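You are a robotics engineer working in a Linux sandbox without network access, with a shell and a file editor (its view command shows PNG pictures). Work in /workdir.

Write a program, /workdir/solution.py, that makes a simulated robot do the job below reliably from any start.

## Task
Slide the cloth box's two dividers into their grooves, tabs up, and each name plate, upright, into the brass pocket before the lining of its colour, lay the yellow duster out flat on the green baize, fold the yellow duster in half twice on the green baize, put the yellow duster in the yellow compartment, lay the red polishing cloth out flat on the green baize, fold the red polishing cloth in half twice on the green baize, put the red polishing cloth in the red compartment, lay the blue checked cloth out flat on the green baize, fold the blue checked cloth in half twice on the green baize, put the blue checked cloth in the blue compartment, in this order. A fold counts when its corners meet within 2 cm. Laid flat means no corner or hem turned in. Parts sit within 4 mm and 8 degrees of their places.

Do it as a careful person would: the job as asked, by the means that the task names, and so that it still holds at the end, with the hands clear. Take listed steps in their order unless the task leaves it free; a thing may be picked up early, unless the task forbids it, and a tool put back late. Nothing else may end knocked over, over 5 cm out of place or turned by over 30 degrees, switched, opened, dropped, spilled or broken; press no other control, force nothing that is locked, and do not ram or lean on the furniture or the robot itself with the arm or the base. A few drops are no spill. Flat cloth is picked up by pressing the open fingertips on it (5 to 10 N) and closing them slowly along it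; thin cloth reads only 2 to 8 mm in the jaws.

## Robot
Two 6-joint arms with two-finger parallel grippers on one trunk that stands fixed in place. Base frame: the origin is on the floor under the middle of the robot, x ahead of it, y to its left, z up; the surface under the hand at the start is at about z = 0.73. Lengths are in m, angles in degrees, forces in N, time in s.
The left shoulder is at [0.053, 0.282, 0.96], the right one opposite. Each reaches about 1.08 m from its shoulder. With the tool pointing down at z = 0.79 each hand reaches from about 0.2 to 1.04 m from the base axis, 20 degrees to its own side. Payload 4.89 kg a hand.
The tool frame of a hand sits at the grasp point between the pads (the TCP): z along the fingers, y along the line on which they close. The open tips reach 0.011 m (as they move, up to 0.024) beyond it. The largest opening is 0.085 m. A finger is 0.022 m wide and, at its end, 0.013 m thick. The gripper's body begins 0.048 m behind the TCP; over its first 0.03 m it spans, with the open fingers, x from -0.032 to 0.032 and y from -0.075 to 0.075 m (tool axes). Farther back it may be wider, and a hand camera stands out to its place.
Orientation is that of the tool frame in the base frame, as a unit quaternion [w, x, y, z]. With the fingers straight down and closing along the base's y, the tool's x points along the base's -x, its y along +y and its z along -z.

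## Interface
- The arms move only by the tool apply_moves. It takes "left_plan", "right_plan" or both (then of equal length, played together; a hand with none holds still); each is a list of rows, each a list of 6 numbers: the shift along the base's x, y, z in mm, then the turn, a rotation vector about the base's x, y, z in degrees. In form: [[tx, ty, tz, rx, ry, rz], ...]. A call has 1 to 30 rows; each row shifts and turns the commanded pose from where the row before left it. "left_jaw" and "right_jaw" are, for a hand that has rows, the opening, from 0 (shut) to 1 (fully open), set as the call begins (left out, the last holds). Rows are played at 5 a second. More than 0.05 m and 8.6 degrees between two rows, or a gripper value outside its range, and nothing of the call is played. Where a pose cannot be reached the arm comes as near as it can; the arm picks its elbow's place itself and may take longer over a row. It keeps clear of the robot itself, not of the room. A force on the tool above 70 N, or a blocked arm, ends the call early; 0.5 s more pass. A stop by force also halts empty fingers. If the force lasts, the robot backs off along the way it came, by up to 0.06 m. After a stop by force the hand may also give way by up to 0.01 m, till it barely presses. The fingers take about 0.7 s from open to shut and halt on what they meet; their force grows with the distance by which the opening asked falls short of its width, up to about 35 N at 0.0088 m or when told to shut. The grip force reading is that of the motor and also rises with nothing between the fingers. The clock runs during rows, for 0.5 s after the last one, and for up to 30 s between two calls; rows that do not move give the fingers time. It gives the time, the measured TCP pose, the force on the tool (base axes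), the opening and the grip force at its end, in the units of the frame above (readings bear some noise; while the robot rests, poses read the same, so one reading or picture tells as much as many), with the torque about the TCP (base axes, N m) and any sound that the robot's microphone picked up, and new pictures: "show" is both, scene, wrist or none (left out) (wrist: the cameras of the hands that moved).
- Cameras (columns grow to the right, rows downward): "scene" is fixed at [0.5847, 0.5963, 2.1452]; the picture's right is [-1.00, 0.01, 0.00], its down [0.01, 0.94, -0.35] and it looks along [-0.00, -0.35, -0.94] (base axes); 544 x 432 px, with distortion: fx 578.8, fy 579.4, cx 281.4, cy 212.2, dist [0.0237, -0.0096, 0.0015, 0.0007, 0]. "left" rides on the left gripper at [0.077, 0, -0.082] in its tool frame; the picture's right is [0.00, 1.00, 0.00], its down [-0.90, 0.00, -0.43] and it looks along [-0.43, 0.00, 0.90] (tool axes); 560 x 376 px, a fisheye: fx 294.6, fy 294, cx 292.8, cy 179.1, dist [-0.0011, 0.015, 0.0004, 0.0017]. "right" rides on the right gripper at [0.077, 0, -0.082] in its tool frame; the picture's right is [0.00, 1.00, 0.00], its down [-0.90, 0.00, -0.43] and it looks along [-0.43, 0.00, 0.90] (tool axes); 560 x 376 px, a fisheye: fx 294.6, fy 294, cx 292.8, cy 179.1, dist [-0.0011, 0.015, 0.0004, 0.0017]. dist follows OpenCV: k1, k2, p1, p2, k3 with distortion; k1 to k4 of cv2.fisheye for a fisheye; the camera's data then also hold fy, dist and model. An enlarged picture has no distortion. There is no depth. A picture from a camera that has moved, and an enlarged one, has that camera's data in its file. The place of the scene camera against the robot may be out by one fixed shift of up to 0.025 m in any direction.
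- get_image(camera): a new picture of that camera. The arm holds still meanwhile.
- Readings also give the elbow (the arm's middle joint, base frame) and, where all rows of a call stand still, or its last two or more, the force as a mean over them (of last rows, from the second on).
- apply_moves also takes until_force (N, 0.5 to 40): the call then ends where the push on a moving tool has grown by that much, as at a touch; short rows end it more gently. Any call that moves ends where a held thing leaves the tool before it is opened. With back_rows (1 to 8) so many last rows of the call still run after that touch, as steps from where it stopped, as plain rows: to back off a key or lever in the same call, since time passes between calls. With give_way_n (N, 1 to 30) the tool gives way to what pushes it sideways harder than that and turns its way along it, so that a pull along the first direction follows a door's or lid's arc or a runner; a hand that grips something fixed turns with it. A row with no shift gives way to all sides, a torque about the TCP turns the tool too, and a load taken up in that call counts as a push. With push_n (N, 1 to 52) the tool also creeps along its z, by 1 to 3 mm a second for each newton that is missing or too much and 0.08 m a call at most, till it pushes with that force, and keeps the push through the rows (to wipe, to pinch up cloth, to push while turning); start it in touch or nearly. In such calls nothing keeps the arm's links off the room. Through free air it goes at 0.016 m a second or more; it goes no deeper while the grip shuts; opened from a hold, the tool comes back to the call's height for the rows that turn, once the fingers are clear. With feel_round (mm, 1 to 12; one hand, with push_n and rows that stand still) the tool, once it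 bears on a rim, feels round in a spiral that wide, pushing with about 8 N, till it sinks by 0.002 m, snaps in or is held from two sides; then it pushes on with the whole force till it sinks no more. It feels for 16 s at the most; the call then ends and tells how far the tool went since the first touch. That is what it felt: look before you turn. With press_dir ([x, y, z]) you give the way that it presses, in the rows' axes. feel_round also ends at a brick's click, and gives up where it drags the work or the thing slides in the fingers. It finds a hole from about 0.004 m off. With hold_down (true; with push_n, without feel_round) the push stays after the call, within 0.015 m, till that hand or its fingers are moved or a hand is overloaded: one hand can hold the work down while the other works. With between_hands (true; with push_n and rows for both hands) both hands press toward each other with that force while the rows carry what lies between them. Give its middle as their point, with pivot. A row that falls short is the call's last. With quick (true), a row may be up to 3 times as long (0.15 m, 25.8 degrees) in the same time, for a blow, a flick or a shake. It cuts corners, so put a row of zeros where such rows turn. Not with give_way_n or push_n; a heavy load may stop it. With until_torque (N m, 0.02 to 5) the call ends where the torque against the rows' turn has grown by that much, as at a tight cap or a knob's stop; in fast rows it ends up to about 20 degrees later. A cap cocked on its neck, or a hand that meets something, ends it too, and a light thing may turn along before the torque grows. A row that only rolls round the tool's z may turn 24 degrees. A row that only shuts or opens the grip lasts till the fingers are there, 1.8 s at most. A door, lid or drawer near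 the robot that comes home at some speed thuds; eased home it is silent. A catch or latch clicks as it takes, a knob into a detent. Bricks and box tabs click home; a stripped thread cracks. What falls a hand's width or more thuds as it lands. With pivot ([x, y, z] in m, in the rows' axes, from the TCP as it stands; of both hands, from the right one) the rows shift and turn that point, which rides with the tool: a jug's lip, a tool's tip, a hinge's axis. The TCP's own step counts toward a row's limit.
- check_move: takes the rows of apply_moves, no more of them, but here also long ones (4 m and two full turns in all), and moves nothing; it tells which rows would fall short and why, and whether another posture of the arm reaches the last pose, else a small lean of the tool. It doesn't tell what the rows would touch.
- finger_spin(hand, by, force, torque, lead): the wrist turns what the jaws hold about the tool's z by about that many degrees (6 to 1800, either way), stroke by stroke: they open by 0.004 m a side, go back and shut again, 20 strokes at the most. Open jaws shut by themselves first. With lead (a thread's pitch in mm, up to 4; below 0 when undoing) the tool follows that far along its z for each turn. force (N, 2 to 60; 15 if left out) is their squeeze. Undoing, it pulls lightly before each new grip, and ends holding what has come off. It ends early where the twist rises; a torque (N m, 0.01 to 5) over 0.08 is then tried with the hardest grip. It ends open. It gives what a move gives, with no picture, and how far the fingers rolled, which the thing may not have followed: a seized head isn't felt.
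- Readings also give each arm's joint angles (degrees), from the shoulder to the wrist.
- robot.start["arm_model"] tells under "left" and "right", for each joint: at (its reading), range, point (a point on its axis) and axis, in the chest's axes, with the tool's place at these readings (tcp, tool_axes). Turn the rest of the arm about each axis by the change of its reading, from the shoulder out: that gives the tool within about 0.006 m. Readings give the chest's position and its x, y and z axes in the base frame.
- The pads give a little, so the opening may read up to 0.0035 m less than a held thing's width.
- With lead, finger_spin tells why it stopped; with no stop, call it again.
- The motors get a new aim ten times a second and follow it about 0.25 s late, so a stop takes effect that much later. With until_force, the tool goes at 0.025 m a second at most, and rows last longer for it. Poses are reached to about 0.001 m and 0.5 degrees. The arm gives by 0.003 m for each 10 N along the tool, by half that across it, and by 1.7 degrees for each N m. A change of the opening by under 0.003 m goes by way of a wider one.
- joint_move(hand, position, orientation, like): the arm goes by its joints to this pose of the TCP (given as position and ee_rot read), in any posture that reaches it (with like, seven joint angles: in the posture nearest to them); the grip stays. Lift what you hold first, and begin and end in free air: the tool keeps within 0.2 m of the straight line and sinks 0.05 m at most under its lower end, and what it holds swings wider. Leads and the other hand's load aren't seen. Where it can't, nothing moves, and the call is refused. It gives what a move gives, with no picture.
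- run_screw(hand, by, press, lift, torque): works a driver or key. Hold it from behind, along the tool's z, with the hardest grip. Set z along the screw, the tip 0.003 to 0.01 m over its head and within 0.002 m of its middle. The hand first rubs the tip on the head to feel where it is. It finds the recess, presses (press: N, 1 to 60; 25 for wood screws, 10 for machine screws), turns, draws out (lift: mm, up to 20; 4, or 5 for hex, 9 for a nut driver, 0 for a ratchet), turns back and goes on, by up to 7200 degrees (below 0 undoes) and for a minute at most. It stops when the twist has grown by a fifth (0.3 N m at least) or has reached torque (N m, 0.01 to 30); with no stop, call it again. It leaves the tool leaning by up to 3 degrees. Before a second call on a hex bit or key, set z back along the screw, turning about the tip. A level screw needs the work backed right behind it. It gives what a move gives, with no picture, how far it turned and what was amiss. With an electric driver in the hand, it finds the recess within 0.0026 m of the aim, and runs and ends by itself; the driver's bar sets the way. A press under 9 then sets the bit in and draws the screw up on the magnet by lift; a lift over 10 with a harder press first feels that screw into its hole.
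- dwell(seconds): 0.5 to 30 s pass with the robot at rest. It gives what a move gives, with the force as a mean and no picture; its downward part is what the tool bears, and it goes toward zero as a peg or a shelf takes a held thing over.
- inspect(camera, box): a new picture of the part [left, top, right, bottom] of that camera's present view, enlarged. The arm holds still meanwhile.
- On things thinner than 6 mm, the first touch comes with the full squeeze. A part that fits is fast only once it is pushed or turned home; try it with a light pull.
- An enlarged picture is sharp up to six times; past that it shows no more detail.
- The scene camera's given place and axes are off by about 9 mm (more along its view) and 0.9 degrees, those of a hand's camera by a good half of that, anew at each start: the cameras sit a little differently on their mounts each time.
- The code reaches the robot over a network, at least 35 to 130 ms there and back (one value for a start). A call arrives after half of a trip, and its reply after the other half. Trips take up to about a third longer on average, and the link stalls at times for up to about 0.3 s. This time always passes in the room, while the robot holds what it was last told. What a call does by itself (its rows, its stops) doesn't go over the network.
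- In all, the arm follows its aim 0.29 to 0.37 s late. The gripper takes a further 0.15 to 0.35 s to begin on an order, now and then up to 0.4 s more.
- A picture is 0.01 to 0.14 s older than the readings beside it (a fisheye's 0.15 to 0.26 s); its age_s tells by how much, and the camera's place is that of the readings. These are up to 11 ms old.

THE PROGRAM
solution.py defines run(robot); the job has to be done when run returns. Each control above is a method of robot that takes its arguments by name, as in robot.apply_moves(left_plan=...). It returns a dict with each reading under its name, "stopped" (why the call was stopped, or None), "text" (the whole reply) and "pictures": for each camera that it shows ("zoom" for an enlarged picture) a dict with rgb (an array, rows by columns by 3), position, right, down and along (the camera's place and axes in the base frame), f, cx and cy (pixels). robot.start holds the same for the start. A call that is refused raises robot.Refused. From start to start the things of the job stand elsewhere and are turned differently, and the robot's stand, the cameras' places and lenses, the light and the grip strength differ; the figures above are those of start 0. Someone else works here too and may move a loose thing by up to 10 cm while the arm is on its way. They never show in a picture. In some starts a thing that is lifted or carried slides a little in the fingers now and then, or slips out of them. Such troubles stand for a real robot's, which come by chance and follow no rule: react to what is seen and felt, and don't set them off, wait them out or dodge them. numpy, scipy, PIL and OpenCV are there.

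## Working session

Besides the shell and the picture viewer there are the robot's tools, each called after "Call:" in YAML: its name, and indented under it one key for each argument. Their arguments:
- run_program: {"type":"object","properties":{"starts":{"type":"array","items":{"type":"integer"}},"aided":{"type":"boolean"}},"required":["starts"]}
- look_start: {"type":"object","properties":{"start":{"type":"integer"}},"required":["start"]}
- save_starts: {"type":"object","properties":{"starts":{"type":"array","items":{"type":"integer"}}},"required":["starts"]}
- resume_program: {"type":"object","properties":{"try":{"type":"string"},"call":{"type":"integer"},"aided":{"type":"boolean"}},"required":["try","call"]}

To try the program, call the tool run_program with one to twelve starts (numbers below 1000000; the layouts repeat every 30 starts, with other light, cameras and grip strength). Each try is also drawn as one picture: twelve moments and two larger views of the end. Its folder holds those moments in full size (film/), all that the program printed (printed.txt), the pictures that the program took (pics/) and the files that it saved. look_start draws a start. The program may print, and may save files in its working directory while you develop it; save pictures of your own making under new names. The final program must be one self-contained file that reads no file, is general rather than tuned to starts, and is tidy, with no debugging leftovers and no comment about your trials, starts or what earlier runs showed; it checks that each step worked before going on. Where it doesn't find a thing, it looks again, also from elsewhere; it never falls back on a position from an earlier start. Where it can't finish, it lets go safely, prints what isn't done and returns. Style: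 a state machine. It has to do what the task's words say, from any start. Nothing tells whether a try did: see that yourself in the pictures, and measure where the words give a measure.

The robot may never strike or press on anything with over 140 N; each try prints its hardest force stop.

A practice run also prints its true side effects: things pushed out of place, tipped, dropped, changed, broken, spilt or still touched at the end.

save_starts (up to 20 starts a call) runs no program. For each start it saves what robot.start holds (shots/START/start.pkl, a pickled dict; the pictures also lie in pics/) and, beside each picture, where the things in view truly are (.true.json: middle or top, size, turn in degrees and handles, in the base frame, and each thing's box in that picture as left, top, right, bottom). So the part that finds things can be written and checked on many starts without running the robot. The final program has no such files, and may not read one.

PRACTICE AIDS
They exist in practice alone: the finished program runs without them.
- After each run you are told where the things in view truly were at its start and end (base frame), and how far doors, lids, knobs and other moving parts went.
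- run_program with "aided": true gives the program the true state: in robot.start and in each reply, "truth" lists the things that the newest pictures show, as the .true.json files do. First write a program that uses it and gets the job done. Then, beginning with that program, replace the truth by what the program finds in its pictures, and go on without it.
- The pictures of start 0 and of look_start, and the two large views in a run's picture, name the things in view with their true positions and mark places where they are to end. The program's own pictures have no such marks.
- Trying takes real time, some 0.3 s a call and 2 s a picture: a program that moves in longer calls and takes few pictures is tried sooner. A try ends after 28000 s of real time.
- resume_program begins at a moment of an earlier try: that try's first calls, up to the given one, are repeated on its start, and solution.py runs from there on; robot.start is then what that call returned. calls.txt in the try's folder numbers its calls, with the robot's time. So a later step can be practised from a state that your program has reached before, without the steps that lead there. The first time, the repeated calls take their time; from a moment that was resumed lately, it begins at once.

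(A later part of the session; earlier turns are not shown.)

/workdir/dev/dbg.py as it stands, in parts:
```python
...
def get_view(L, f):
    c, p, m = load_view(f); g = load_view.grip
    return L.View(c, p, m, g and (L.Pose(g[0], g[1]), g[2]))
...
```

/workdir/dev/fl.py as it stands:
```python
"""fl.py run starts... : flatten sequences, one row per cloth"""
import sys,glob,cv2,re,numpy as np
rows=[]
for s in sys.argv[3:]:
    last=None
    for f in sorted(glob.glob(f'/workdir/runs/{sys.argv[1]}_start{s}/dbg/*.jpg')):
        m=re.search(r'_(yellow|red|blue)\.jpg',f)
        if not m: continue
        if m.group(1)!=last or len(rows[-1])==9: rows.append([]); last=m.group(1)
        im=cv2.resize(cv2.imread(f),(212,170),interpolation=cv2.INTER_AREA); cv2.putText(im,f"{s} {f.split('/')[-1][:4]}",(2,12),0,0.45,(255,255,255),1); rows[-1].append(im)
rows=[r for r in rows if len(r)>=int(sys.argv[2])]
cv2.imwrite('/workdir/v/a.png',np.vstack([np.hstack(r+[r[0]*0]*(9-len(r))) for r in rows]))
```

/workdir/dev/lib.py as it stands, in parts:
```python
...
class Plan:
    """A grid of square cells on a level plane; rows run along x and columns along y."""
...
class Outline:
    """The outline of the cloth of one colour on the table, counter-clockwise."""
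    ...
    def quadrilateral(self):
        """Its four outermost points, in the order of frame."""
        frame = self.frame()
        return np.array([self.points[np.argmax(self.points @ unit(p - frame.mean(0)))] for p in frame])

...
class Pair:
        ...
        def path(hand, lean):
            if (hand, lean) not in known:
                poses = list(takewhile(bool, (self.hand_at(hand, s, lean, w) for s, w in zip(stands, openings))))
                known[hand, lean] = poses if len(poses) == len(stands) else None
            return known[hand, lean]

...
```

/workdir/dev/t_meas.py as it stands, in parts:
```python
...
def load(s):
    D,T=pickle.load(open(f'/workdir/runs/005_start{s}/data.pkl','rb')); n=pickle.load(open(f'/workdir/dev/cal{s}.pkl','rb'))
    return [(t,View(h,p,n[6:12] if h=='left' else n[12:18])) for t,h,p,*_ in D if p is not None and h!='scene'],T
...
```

View /workdir/v/m.png

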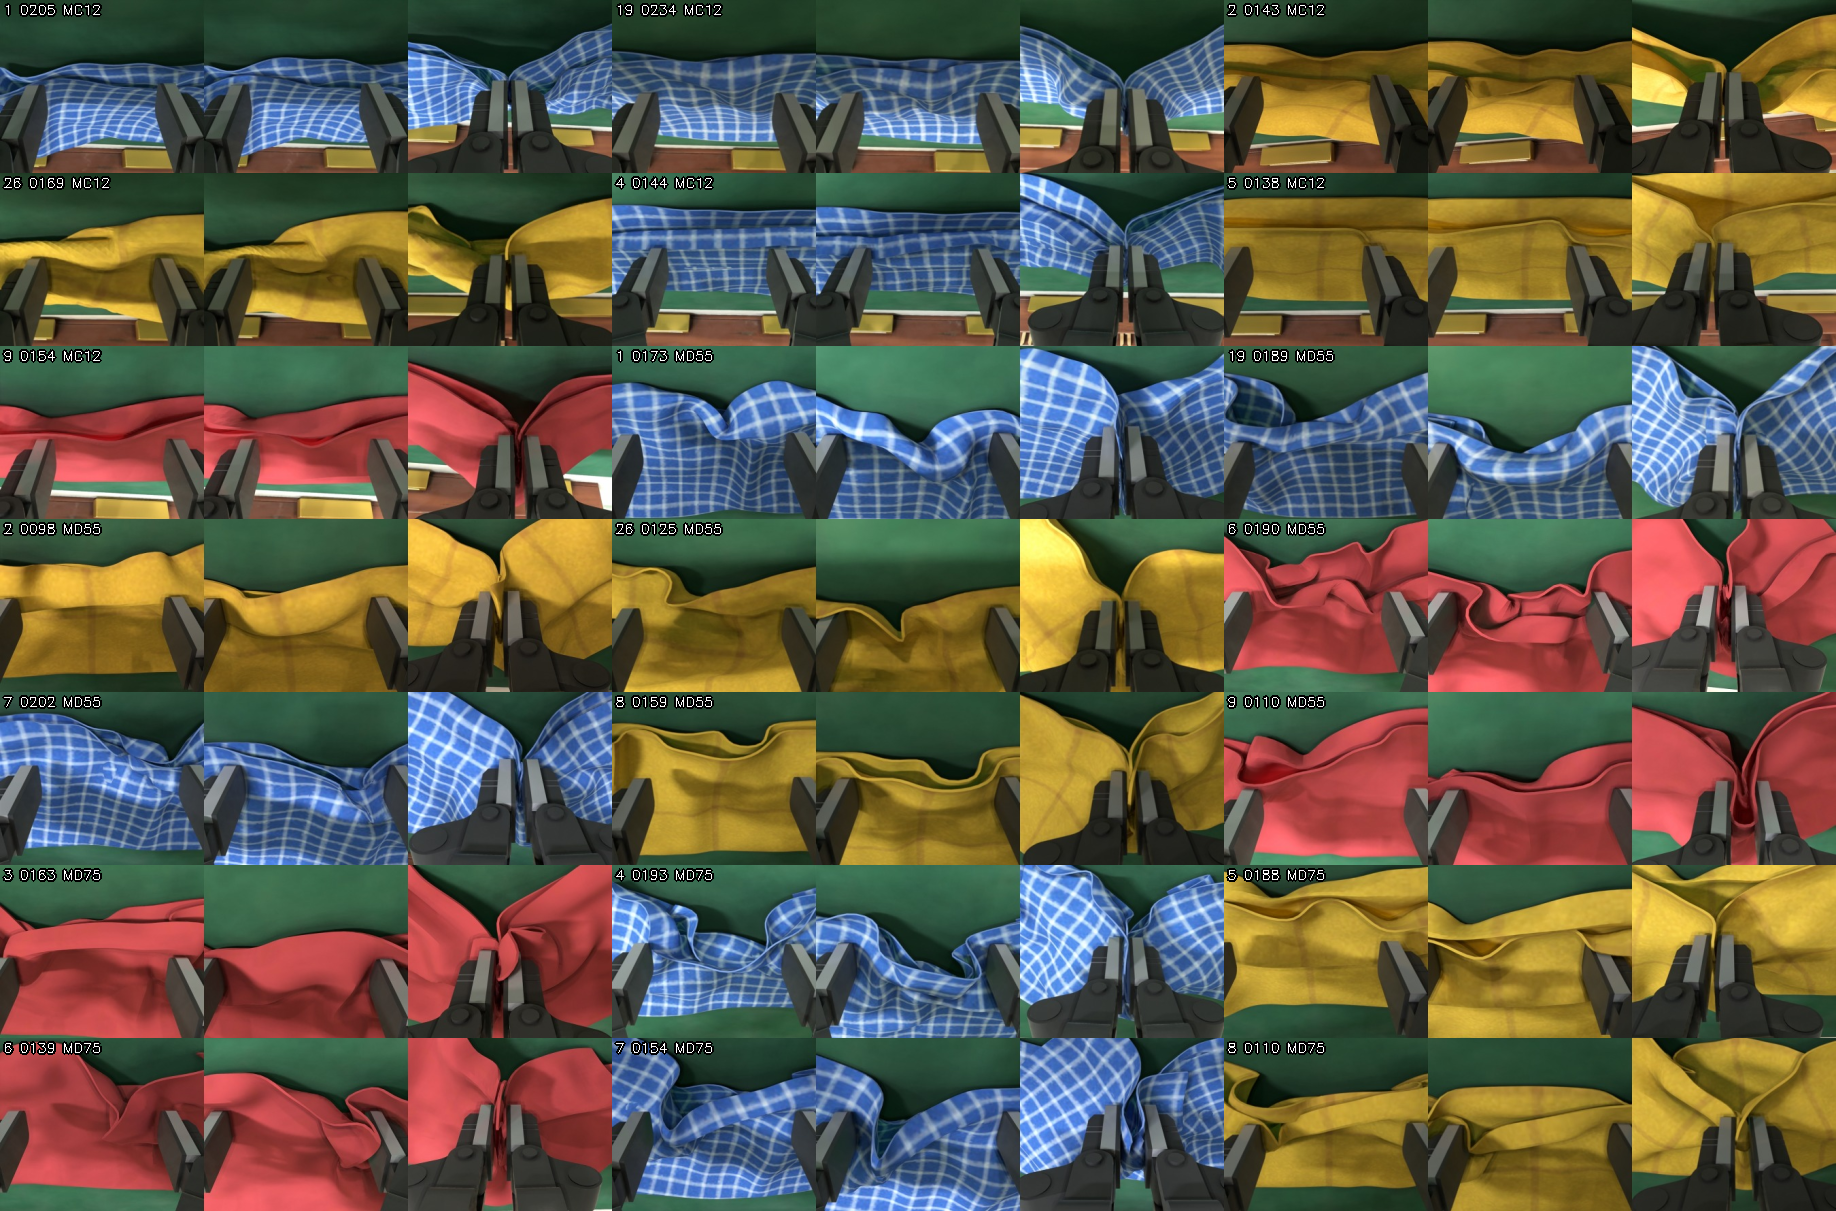

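View /workdir/v/k.png

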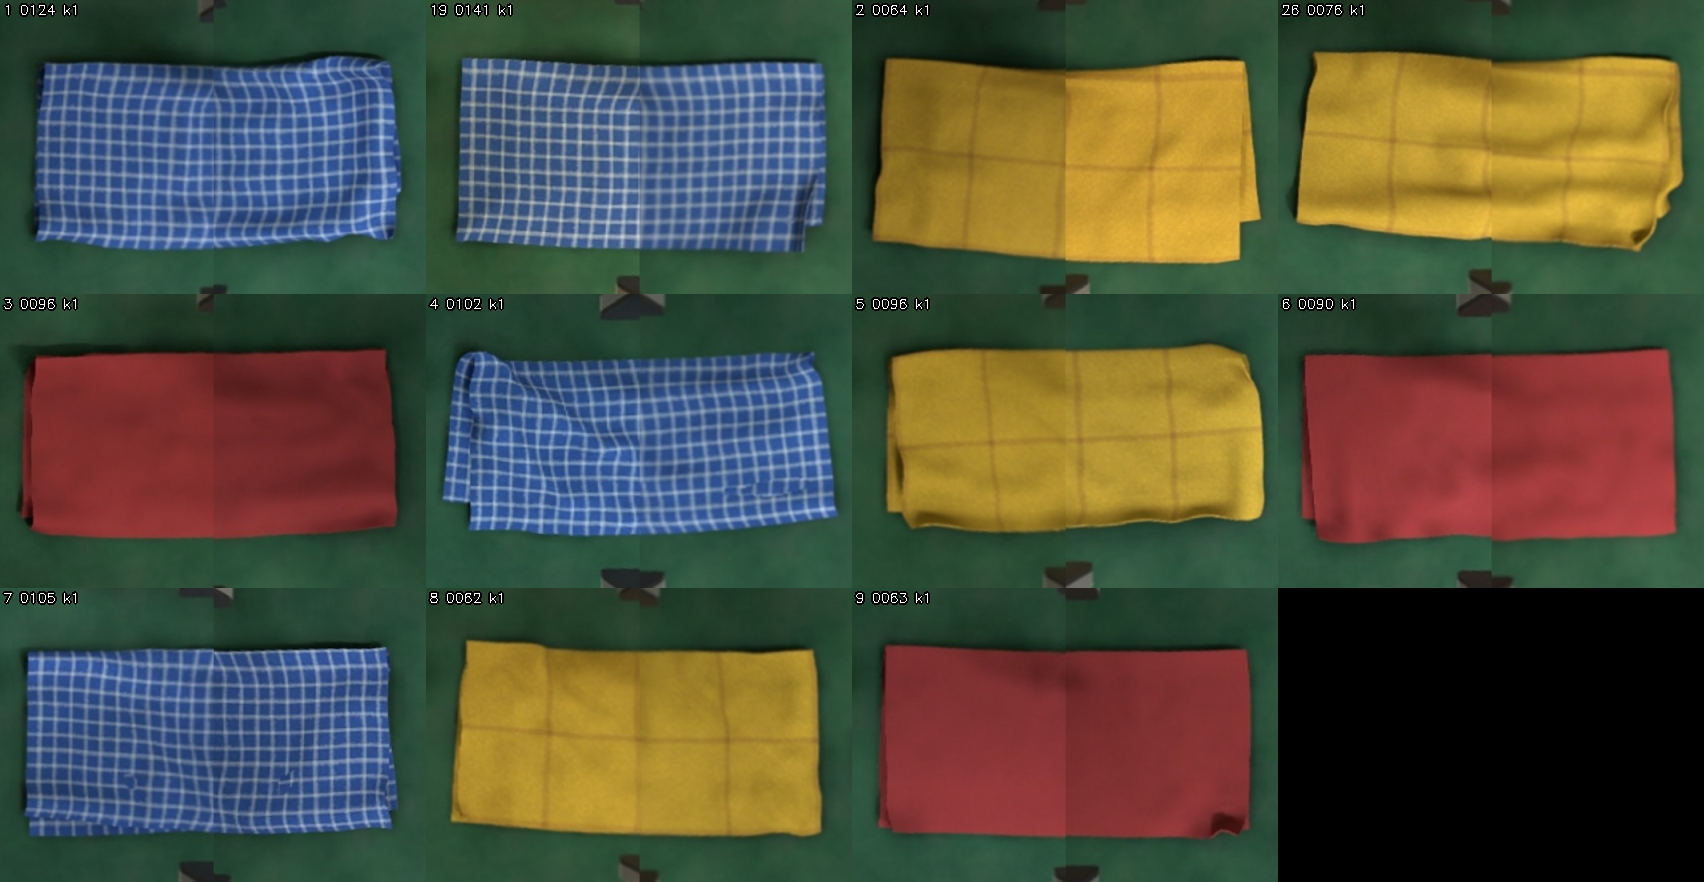

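```bash
cd /workdir && python3 dev/fl.py 020 5 0 1 9 2 3 4 5 6 7 8 19 26 && cp v/a.png v/f20.png && python3 dev/fl.py 021 1 0 1 19 7 4 3 5 6 && cp v/a.png v/f21.png; python3 -c "
import cv2
for f in ('f20','f21'): print(cv2.imread('v/%s.png'%f).shape)"; cat dev/dbg.py
```

```text
(2040, 1908, 3)
(1530, 1908, 3)
import os, pickle, sys, time, re
import numpy as np, cv2
np.set_printoptions(precision=4, suppress=True, linewidth=220)
_S = {"log": None, "n": 0, "t0": time.time(), "t": 0, "v": 0, "im": 0, "off": False}
def dbg(*a):
    if _S["off"]:
        if _S["off"] == "print": print(*a)
        return
    if _S["log"] is None: _S["log"] = open("log.txt", "a")
    print(f"[c{_S['n']} t{_S['t']:.0f} r{time.time()-_S['t0']:.0f}]", *a, file=_S["log"], flush=True)
def dbg_call(body, plans, jaws, options):
    r = body.readings; _S["n"] += 1; _S["t"] = r["t"]
    extra = [l[:170] for l in r["text"].split("\n") if not l.startswith(("left_", "right_", "t:", "chest", "left joints", "right joints", "stops so far"))]
    o = ""
    for k, p in plans.items():
        h = k[:-5]
        o += f" {h[0].upper()}{len(p)} {np.array(r[h+'_position'])} F{r.get(h+'_mean force', r[h+'_contact_force'])} T{r[h+'_wrist_torque']} w{r[h+'_opening']*1000:.1f}"
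    dbg("  mv", o, options or "", extra or "")
def dbg_view(camera, picture, mount, grip=None):
    _S["n"] += 1; _S["v"] += 1
    os.makedirs("views", exist_ok=True)
    p = dict(picture); p["rgb"] = cv2.imencode(".png", p["rgb"])[1]
    pickle.dump((camera, p, mount, grip and (grip[0].p, grip[0].r, grip[1])), open(f"views/{_S['n']:04d}.pkl", "wb"))
    dbg("  look", camera)
def load_view(f):
    camera, p, mount, *g = pickle.load(open(f, "rb")); p["rgb"] = cv2.imdecode(p["rgb"], 1)
    load_view.grip = g[0] if g else None
    return camera, p, mount
def dbg_image(name, rgb):
    if _S["off"]:
        _S["last"] = rgb; return
    os.makedirs("dbg", exist_ok=True); _S["im"] += 1
    cv2.imwrite(f"dbg/{_S['n']:04d}_{_S['im']:03d}_{name}.jpg", np.ascontiguousarray(np.clip(rgb, 0, 255).astype(np.uint8)[..., ::-1]), [cv2.IMWRITE_JPEG_QUALITY, 92])
def start_number():
    m = re.search(r"start(\d+)", os.getcwd()); return int(m.group(1)) if m else -1
def dbg_save(name, obj):
    pickle.dump(obj, open(name, "wb"))

def get_view(L, f):
    c, p, m = load_view(f); g = load_view.grip
    return L.View(c, p, m, g and (L.Pose(g[0], g[1]), g[2]))
def dbg_outline(name, outline, marks=(), text=""):
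    im = np.ascontiguousarray(outline.picture).astype(np.uint8); P = outline.plan
    px = lambda p: tuple(int(round(v)) for v in P.pixel(p))
    for c in getattr(outline, "corners", []):
        for u, L in c.legs: cv2.line(im, px(c.tip), px(c.tip + u * L), (255, 255, 255), 1)
    for m in marks: cv2.circle(im, px(m), 7, (255, 0, 255), 2)
    im = np.ascontiguousarray(im[::-1, ::-1])
    cv2.putText(im, f"{text} {outline.area:.4f}", (4, im.shape[0] - 6), 0, 0.6, (0, 0, 0), 3)
    cv2.putText(im, f"{text} {outline.area:.4f}", (4, im.shape[0] - 6), 0, 0.6, (255, 255, 255), 1)
    dbg_image(name, im)
```

View /workdir/v/f20.png

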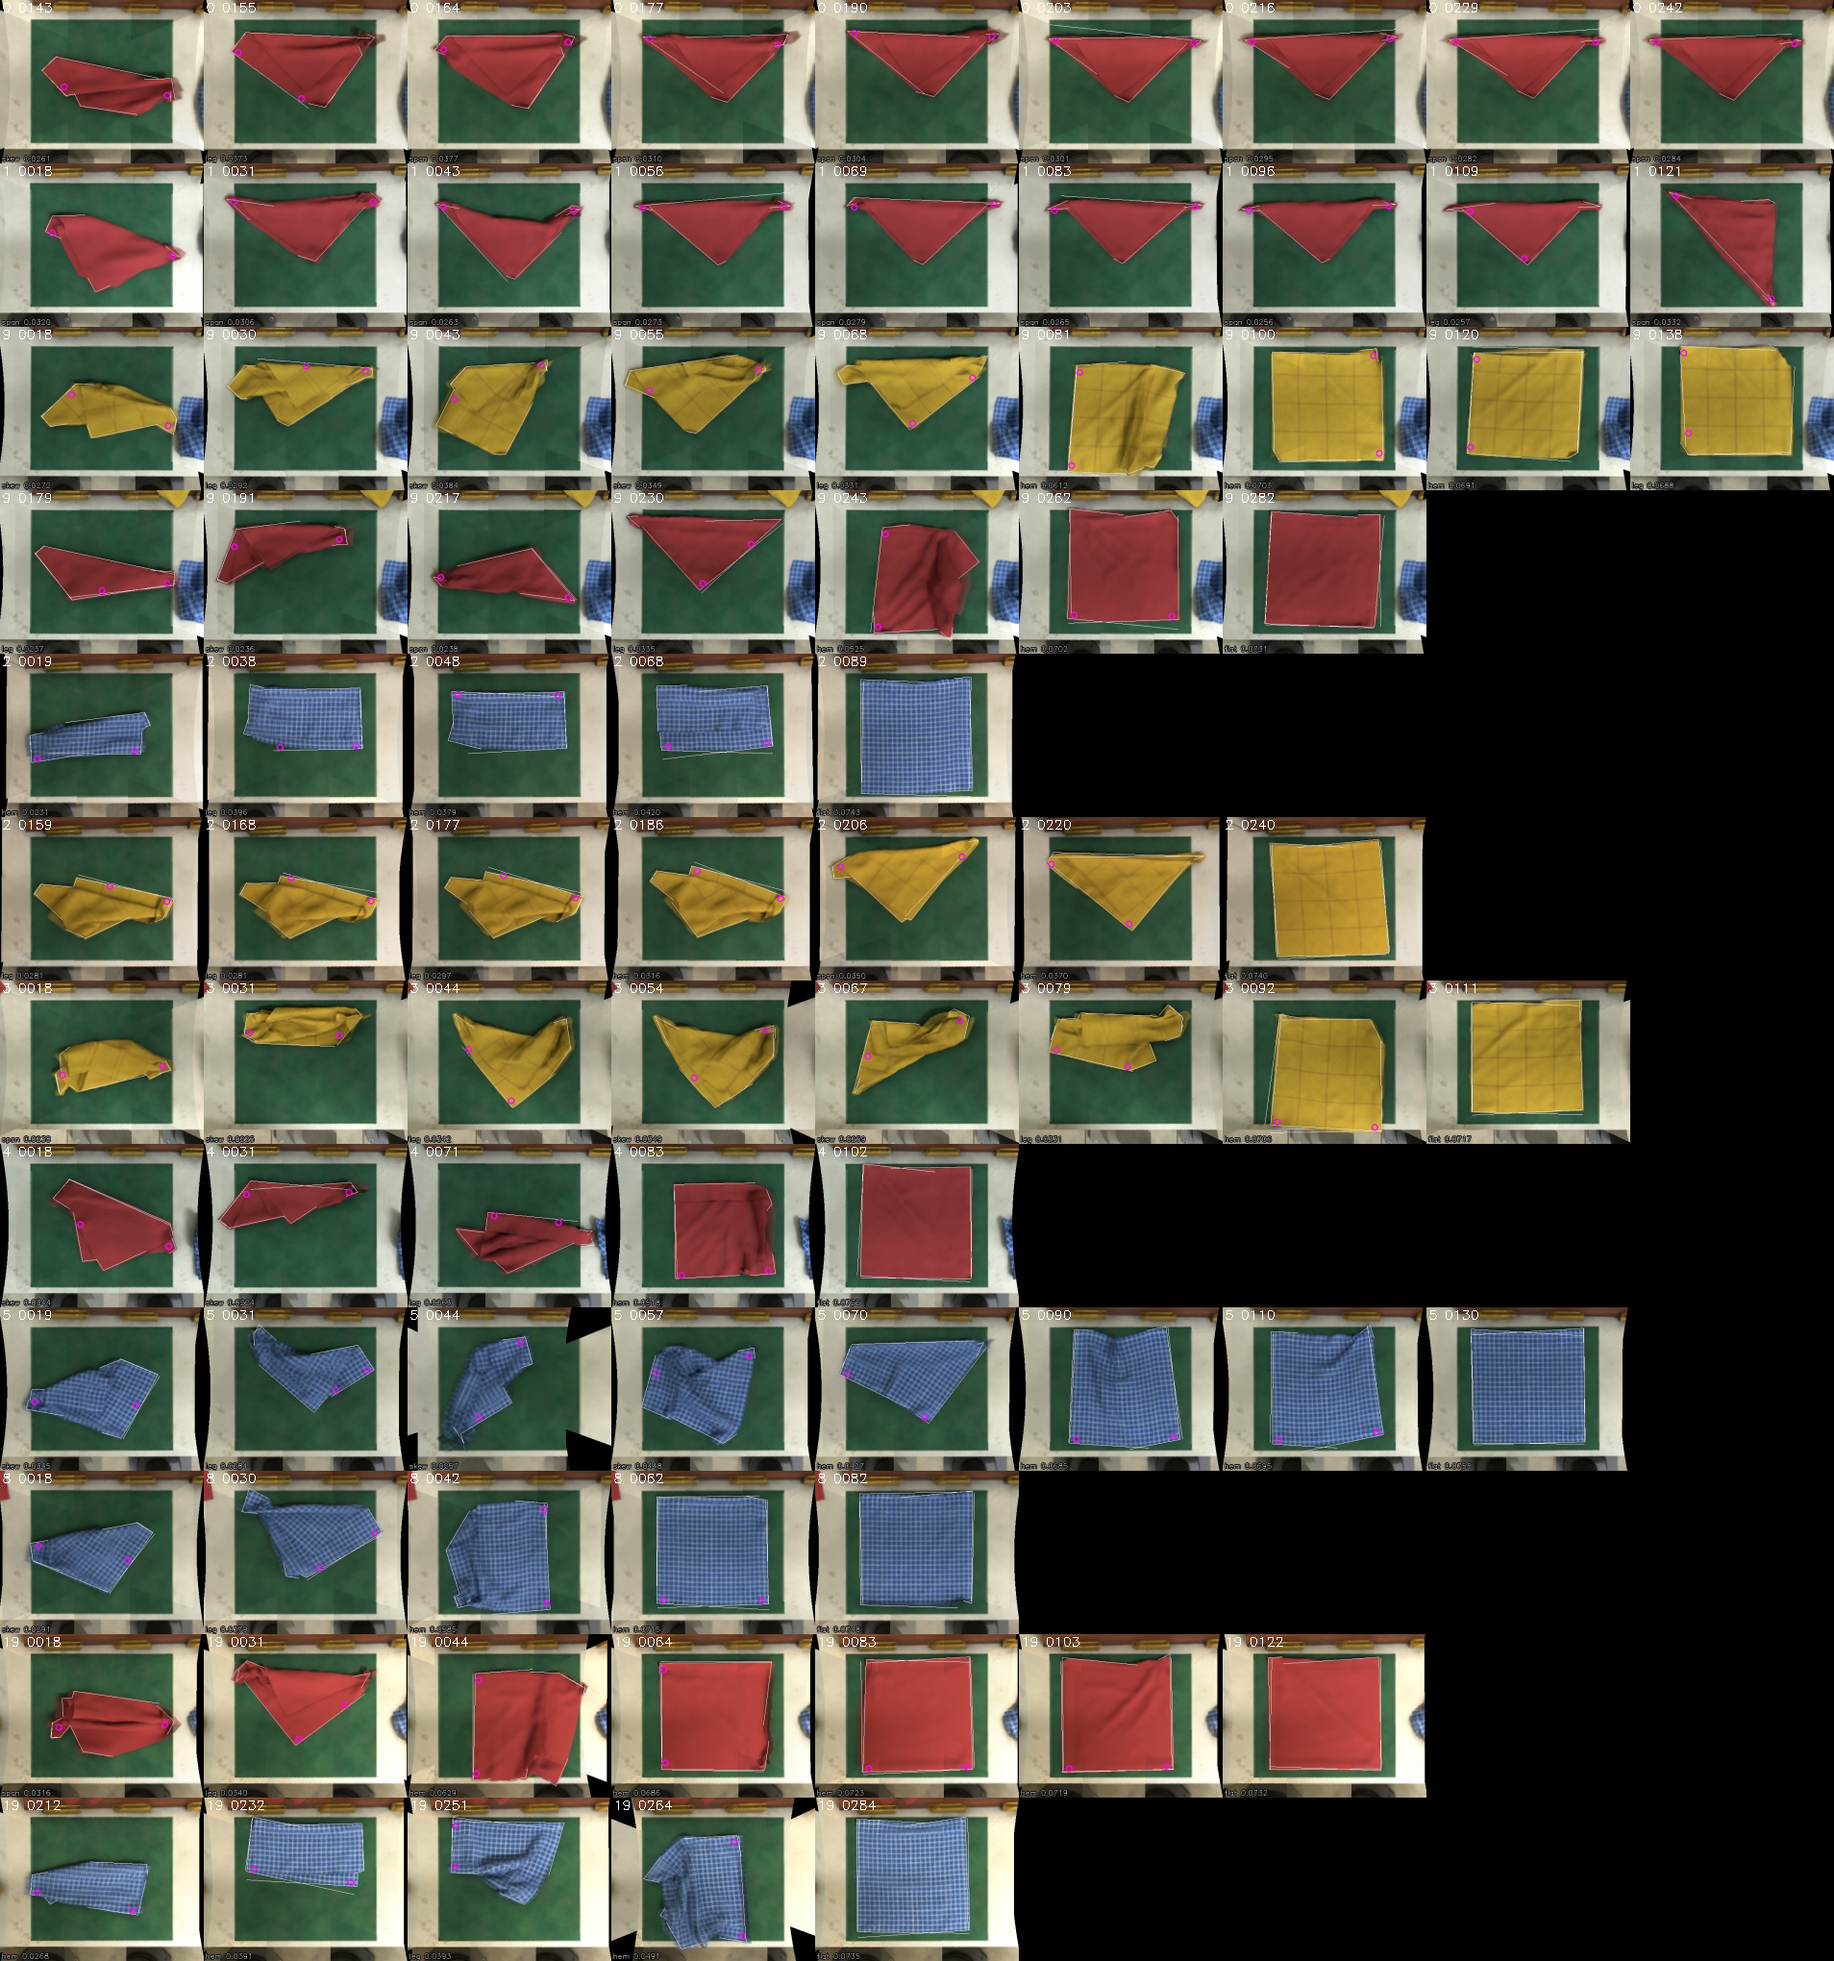

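View /workdir/v/f21.png

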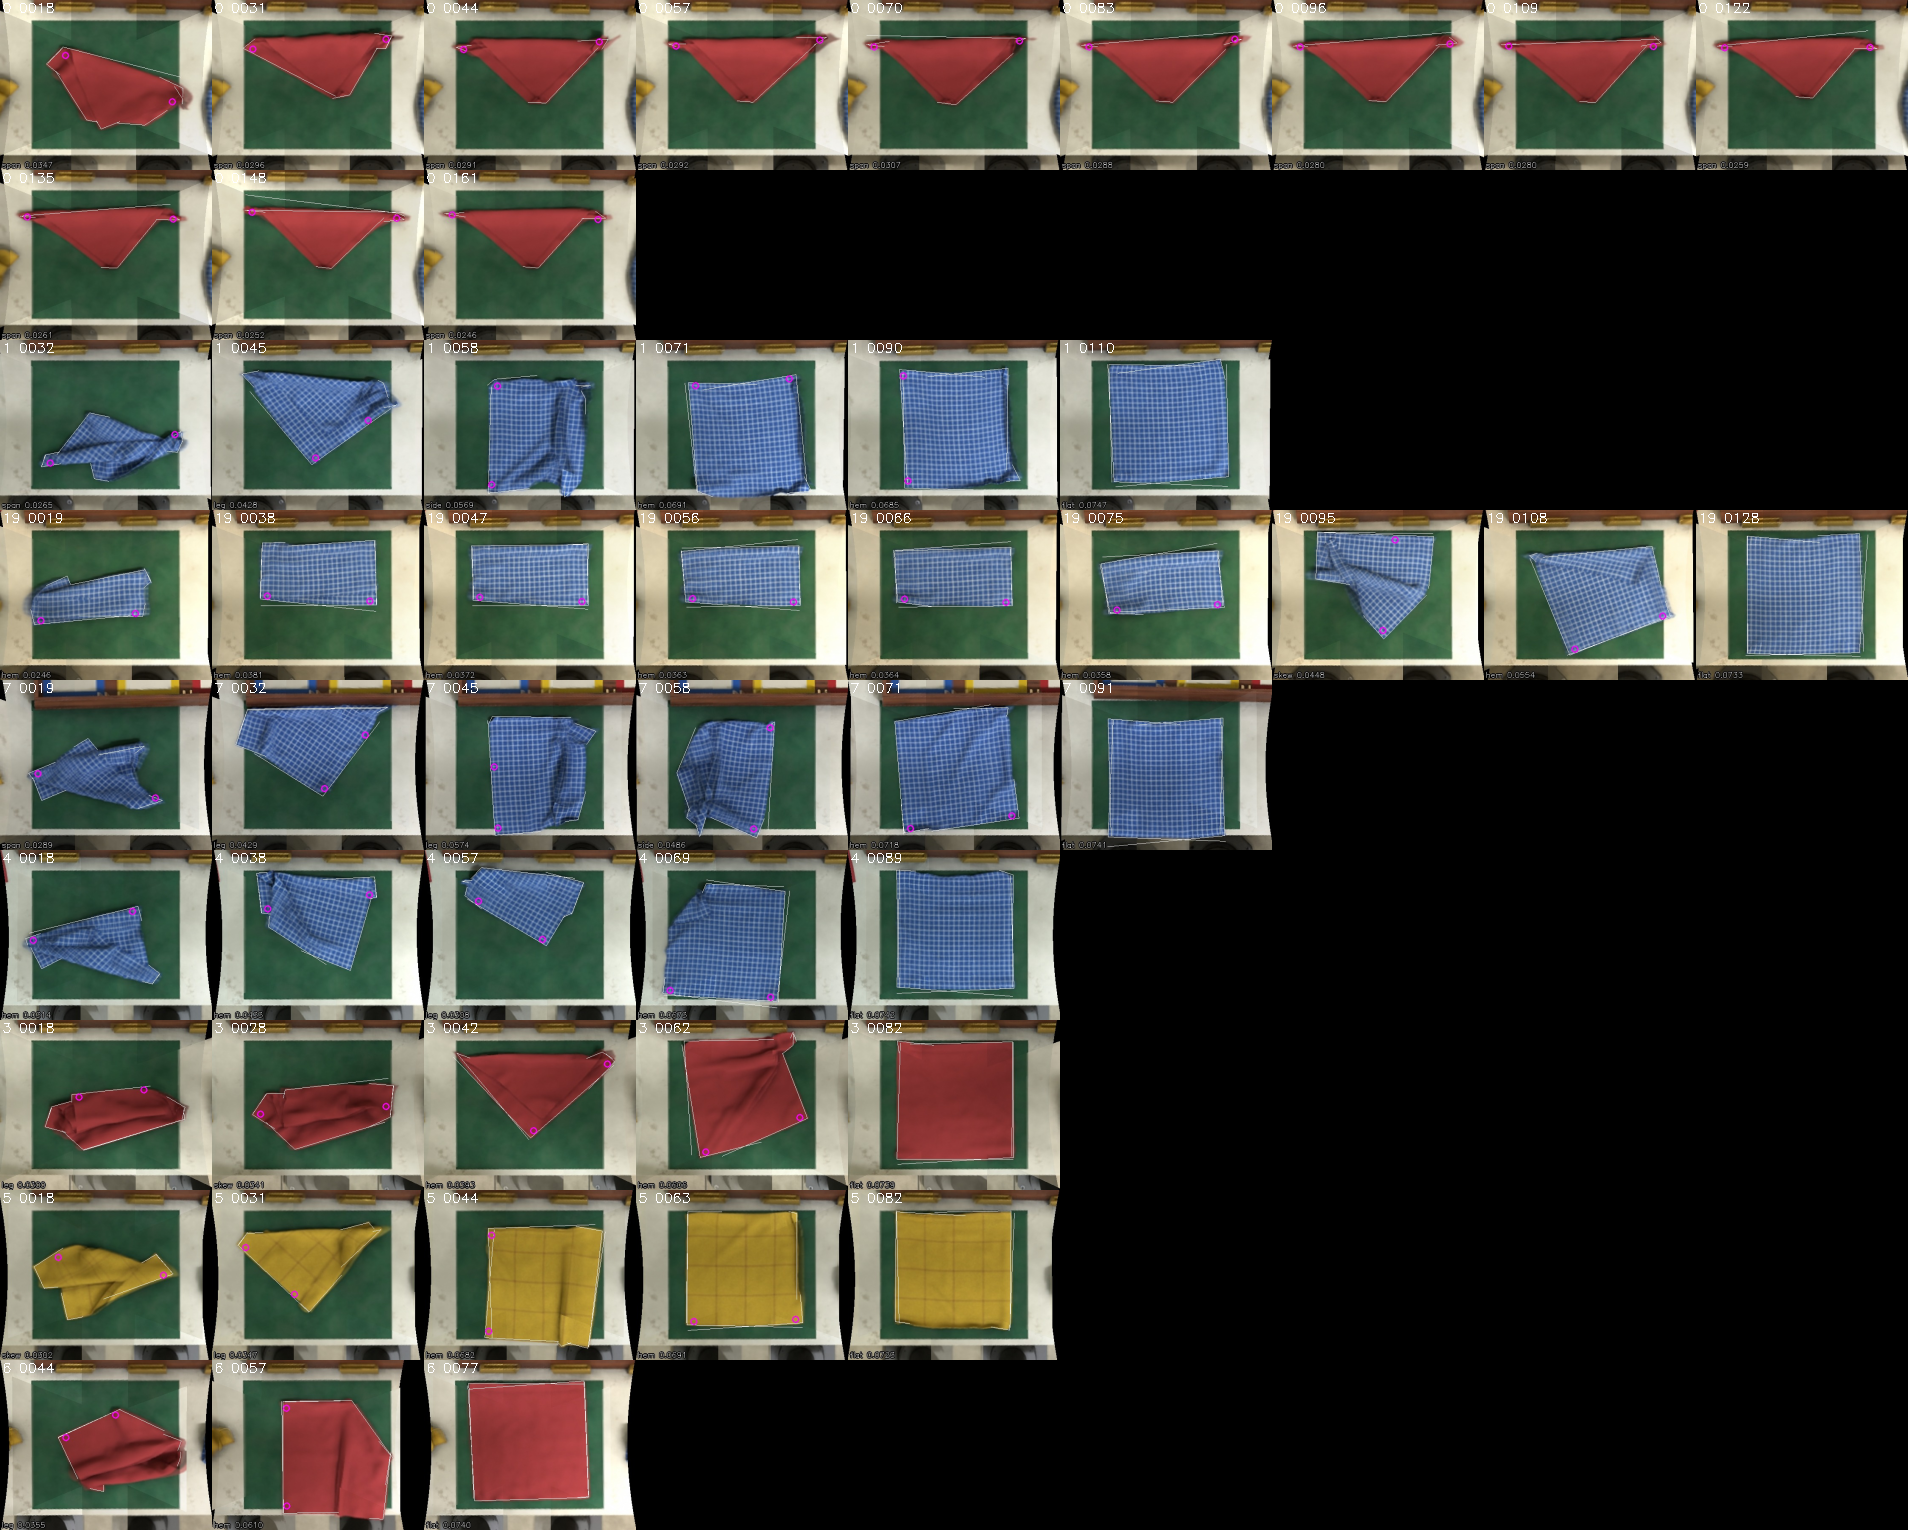

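```bash
cd /workdir && cat > dev/t_land.py <<'EOF'
import sys,glob,re,pickle,numpy as np
sys.path.insert(0,'/workdir/dev'); import lib as L; from dbg import *; from dbg import _S
_S['off']=True
rows=[]
for d in sorted(glob.glob('runs/0[12][901]_start*')):
    if d[5:8] not in('019','020','021'): continue
    s=int(d.split('start')[1]); m,mid,level,near=pickle.load(open(f'dev/cal/{s}.pkl','rb'))
    lines=open(d+'/log.txt').read().split('\n'); st=None
    for i,l in enumerate(lines):
        if ' hold ' in l: st=dict(kind=l.split(' hold ')[1].split()[0],flip='flip True' in l,line=l)
        elif ' taut ' in l and st: st['span']=float(l.split()[-1]); st['span0']=float(l.split()[-2])
        elif 'trouble' in l: st=None
        elif ' state ' in l and st and st['kind']=='hem' and 'span' in st:
            col=l.split(' state ')[1].split()[0]; n=int(re.match(r'\[c(\d+)',l).group(1))
            v=[get_view(L,f'{d}/views/{k:04d}.pkl') for k in (n-1,n)]
            o=L.Outline(v,col,L.Plan(mid-(0.2,0.25),mid+(0.2,0.25),level+0.002,0.001)); q=o.quadrilateral()-mid
            if o.area>0.066 and s!=7:
                far=o.points[np.abs(o.points[:,1]-mid[1])<0.01][:,0].max()-mid[0]
                rows.append([st['flip'],st['span0'],st['span'],*q[1],*q[2],far,*q[0],*q[3]]); print(d[5:],n,col,st['flip'],np.round(np.array(rows[-1][1:])*1000))
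            st=None
a=np.array(rows)
for f in (0,1): print(f,(a[:,0]==f).sum(),np.round(np.median(a[a[:,0]==f,1:],0)*1000),np.round(a[a[:,0]==f,1:].std(0)*1000,1))
EOF
python3 dev/t_land.py | tail -70
```

```text
019_start0 71 yellow True [ 245.  241.  148. -133.  149.  132.  146. -126. -139. -126.  131.]
019_start1 81 red True [ 241.  240.  140. -137.  145.  129.  141. -130. -133. -128.  136.]
019_start19 63 red True [ 230.  245.  138. -134.  117.  133.  130. -123. -165. -148.   99.]
019_start2 91 blue True [ 240.  243.  130. -133.  133.  134.  128. -146. -134. -142.  132.]
019_start26 57 blue True [ 238.  242.  143. -130.  141.  140.  134. -135. -130. -132.  143.]
019_start3 76 yellow True [ 237.  238.  145. -131.  150.  138.  145. -128. -133. -125.  131.]
019_start4 50 red True [ 235.  238.  142. -129.  117.  134.  129. -126. -155. -151.  110.]
019_start5 72 blue True [ 237.  212.  151. -118.  143.  121.  133. -117. -147. -129.  123.]
019_start5 92 blue True [ 240.  248.  148. -135.  143.  138.  143. -126. -136. -130.  136.]
019_start6 51 yellow True [ 237.  233.  145. -122.  137.  136.  132. -128. -126. -134.  136.]
019_start9 63 yellow False [ 239.  239.  146. -134.  126.  130.  131. -121. -164. -146.  105.]
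020_start0 62 yellow False [ 228.  225.  141. -134.  137.  128.  134. -121. -148. -133.  119.]
020_start1 196 blue True [ 242.  246.  140. -139.  146.  129.  140. -133. -117. -125.  146.]
020_start19 64 red False [ 229.  229.  130. -142.  126.  130.  130. -130. -124. -129.  125.]
020_start19 83 red True [ 229.  233.  141. -129.  135.  123.  137. -131. -136. -136.  131.]
020_start19 103 red True [ 239.  240.  145. -117.  134.  140.  128. -128. -130. -138.  141.]
020_start19 122 red True [ 238.  240.  140. -131.  143.  135.  136. -134. -137. -130.  132.]
020_start19 284 blue False [ 230.  227.  151. -118.  145.  147.  138. -122. -129. -128.  143.]
020_start2 89 blue True [ 241.  233.  137. -130.  134.  134.  130. -134. -130. -142.  135.]
020_start2 240 yellow True [ 240.  241.  143. -129.  130.  132.  133. -130. -155. -141.  114.]
020_start26 51 blue True [ 231.  241.  143. -128.  143.  139.  140. -128. -145. -130.  123.]
020_start26 126 yellow True [ 240.  242.  144. -129.  138.  140.  140. -126. -135. -133.  128.]
020_start3 111 yellow True [ 240.  213.  149. -128.  141.  135.  145. -116. -133. -122.  137.]
020_start3 227 red True [ 238.  243.  146. -132.  138.  137.  142. -121. -151. -133.  115.]
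020_start4 102 red True [ 213.  236.  138. -132.  148.  130.  138. -129. -131. -123.  137.]
020_start5 90 blue True [ 217.  191.  150. -106.  144.  111.  127. -125. -145. -133.  119.]
020_start5 110 blue True [ 240.  226.  156. -113.  136.  127.  132. -113. -143. -135.  125.]
020_start5 130 blue True [ 242.  247.  147. -134.  142.  140.  141. -129. -140. -131.  132.]
020_start6 60 yellow False [ 223.  221.  149. -132.  143.  122.  140. -118. -134. -121.  131.]
020_start6 80 yellow True [ 235.  235.  143. -135.  138.  129.  140. -124. -145. -133.  122.]
020_start8 62 blue False [ 228.  232.  127. -129.  135.  137.  135. -124. -137. -120.  138.]
020_start8 82 blue True [ 242.  248.  148. -134.  139.  138.  142. -121. -131. -130.  137.]
020_start8 178 yellow True [ 241.  239.  144. -127.  149.  133.  142. -131. -119. -119.  149.]
020_start9 100 yellow False [ 229.  229.  145. -127.  133.  129.  134. -126. -144. -125.  110.]
020_start9 120 yellow False [ 239.  236.  142. -135.  134.  134.  143. -114. -111. -108.  148.]
020_start9 138 yellow False [ 215.  215.  133. -122.  148.  126.  148. -111. -144. -107.  110.]
020_start9 262 red False [ 227.  226.  151. -123.  150.  125.  145. -116. -142. -112.  129.]
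020_start9 282 red True [ 239.  234.  138. -138.  147.  127.  137. -134. -121. -123.  145.]
021_start1 90 blue False [ 222.  223.  136. -124.  124.  127.  123. -129. -151. -147.  113.]
021_start1 110 blue True [ 247.  246.  153. -128.  140.  131.  142. -121. -144. -136.  123.]
021_start19 128 blue True [ 222.  228.  144. -134.  136.  126.  131. -137. -136. -139.  129.]
021_start2 50 yellow True [ 234.  234.  137. -124.  135.  142.  130. -137. -127. -140.  142.]
021_start26 62 yellow True [ 236.  242.  151. -127.  136.  139.  142. -120. -135. -134.  125.]
021_start3 82 red True [ 237.  238.  146. -136.  149.  129.  143. -124. -139. -126.  131.]
021_start4 89 blue True [ 237.  244.  140. -135.  151.  131.  139. -126. -141. -125.  132.]
021_start5 63 yellow False [ 226.  221.  148. -128.  143.  128.  144. -111. -142. -115.  130.]
021_start5 82 yellow True [ 241.  242.  148. -129.  147.  135.  143. -127. -126. -112.  134.]
021_start6 77 red True [ 231.  229.  148. -126.  140.  143.  143. -120. -139. -129.  128.]
021_start8 49 yellow True [ 232.  226.  148. -124.  153.  131.  147. -125. -133. -117.  129.]
021_start9 50 red True [ 238.  238.  143. -129.  139.  136.  138. -124. -136. -133.  125.]
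0 12 [ 228.  227.  144. -128.  136.  128.  136. -121. -142. -123.  127.] [ 6.4  6.4  7.9  6.5  8.5  6.3  7.   6.2 13.1 12.7 13.3]
1 38 [ 238.  240.  144. -130.  140.  134.  140. -126. -136. -132.  131.] [ 6.8 11.   5.1  6.7  7.8  6.3  5.7  6.4  9.8  8.  10.1]
```

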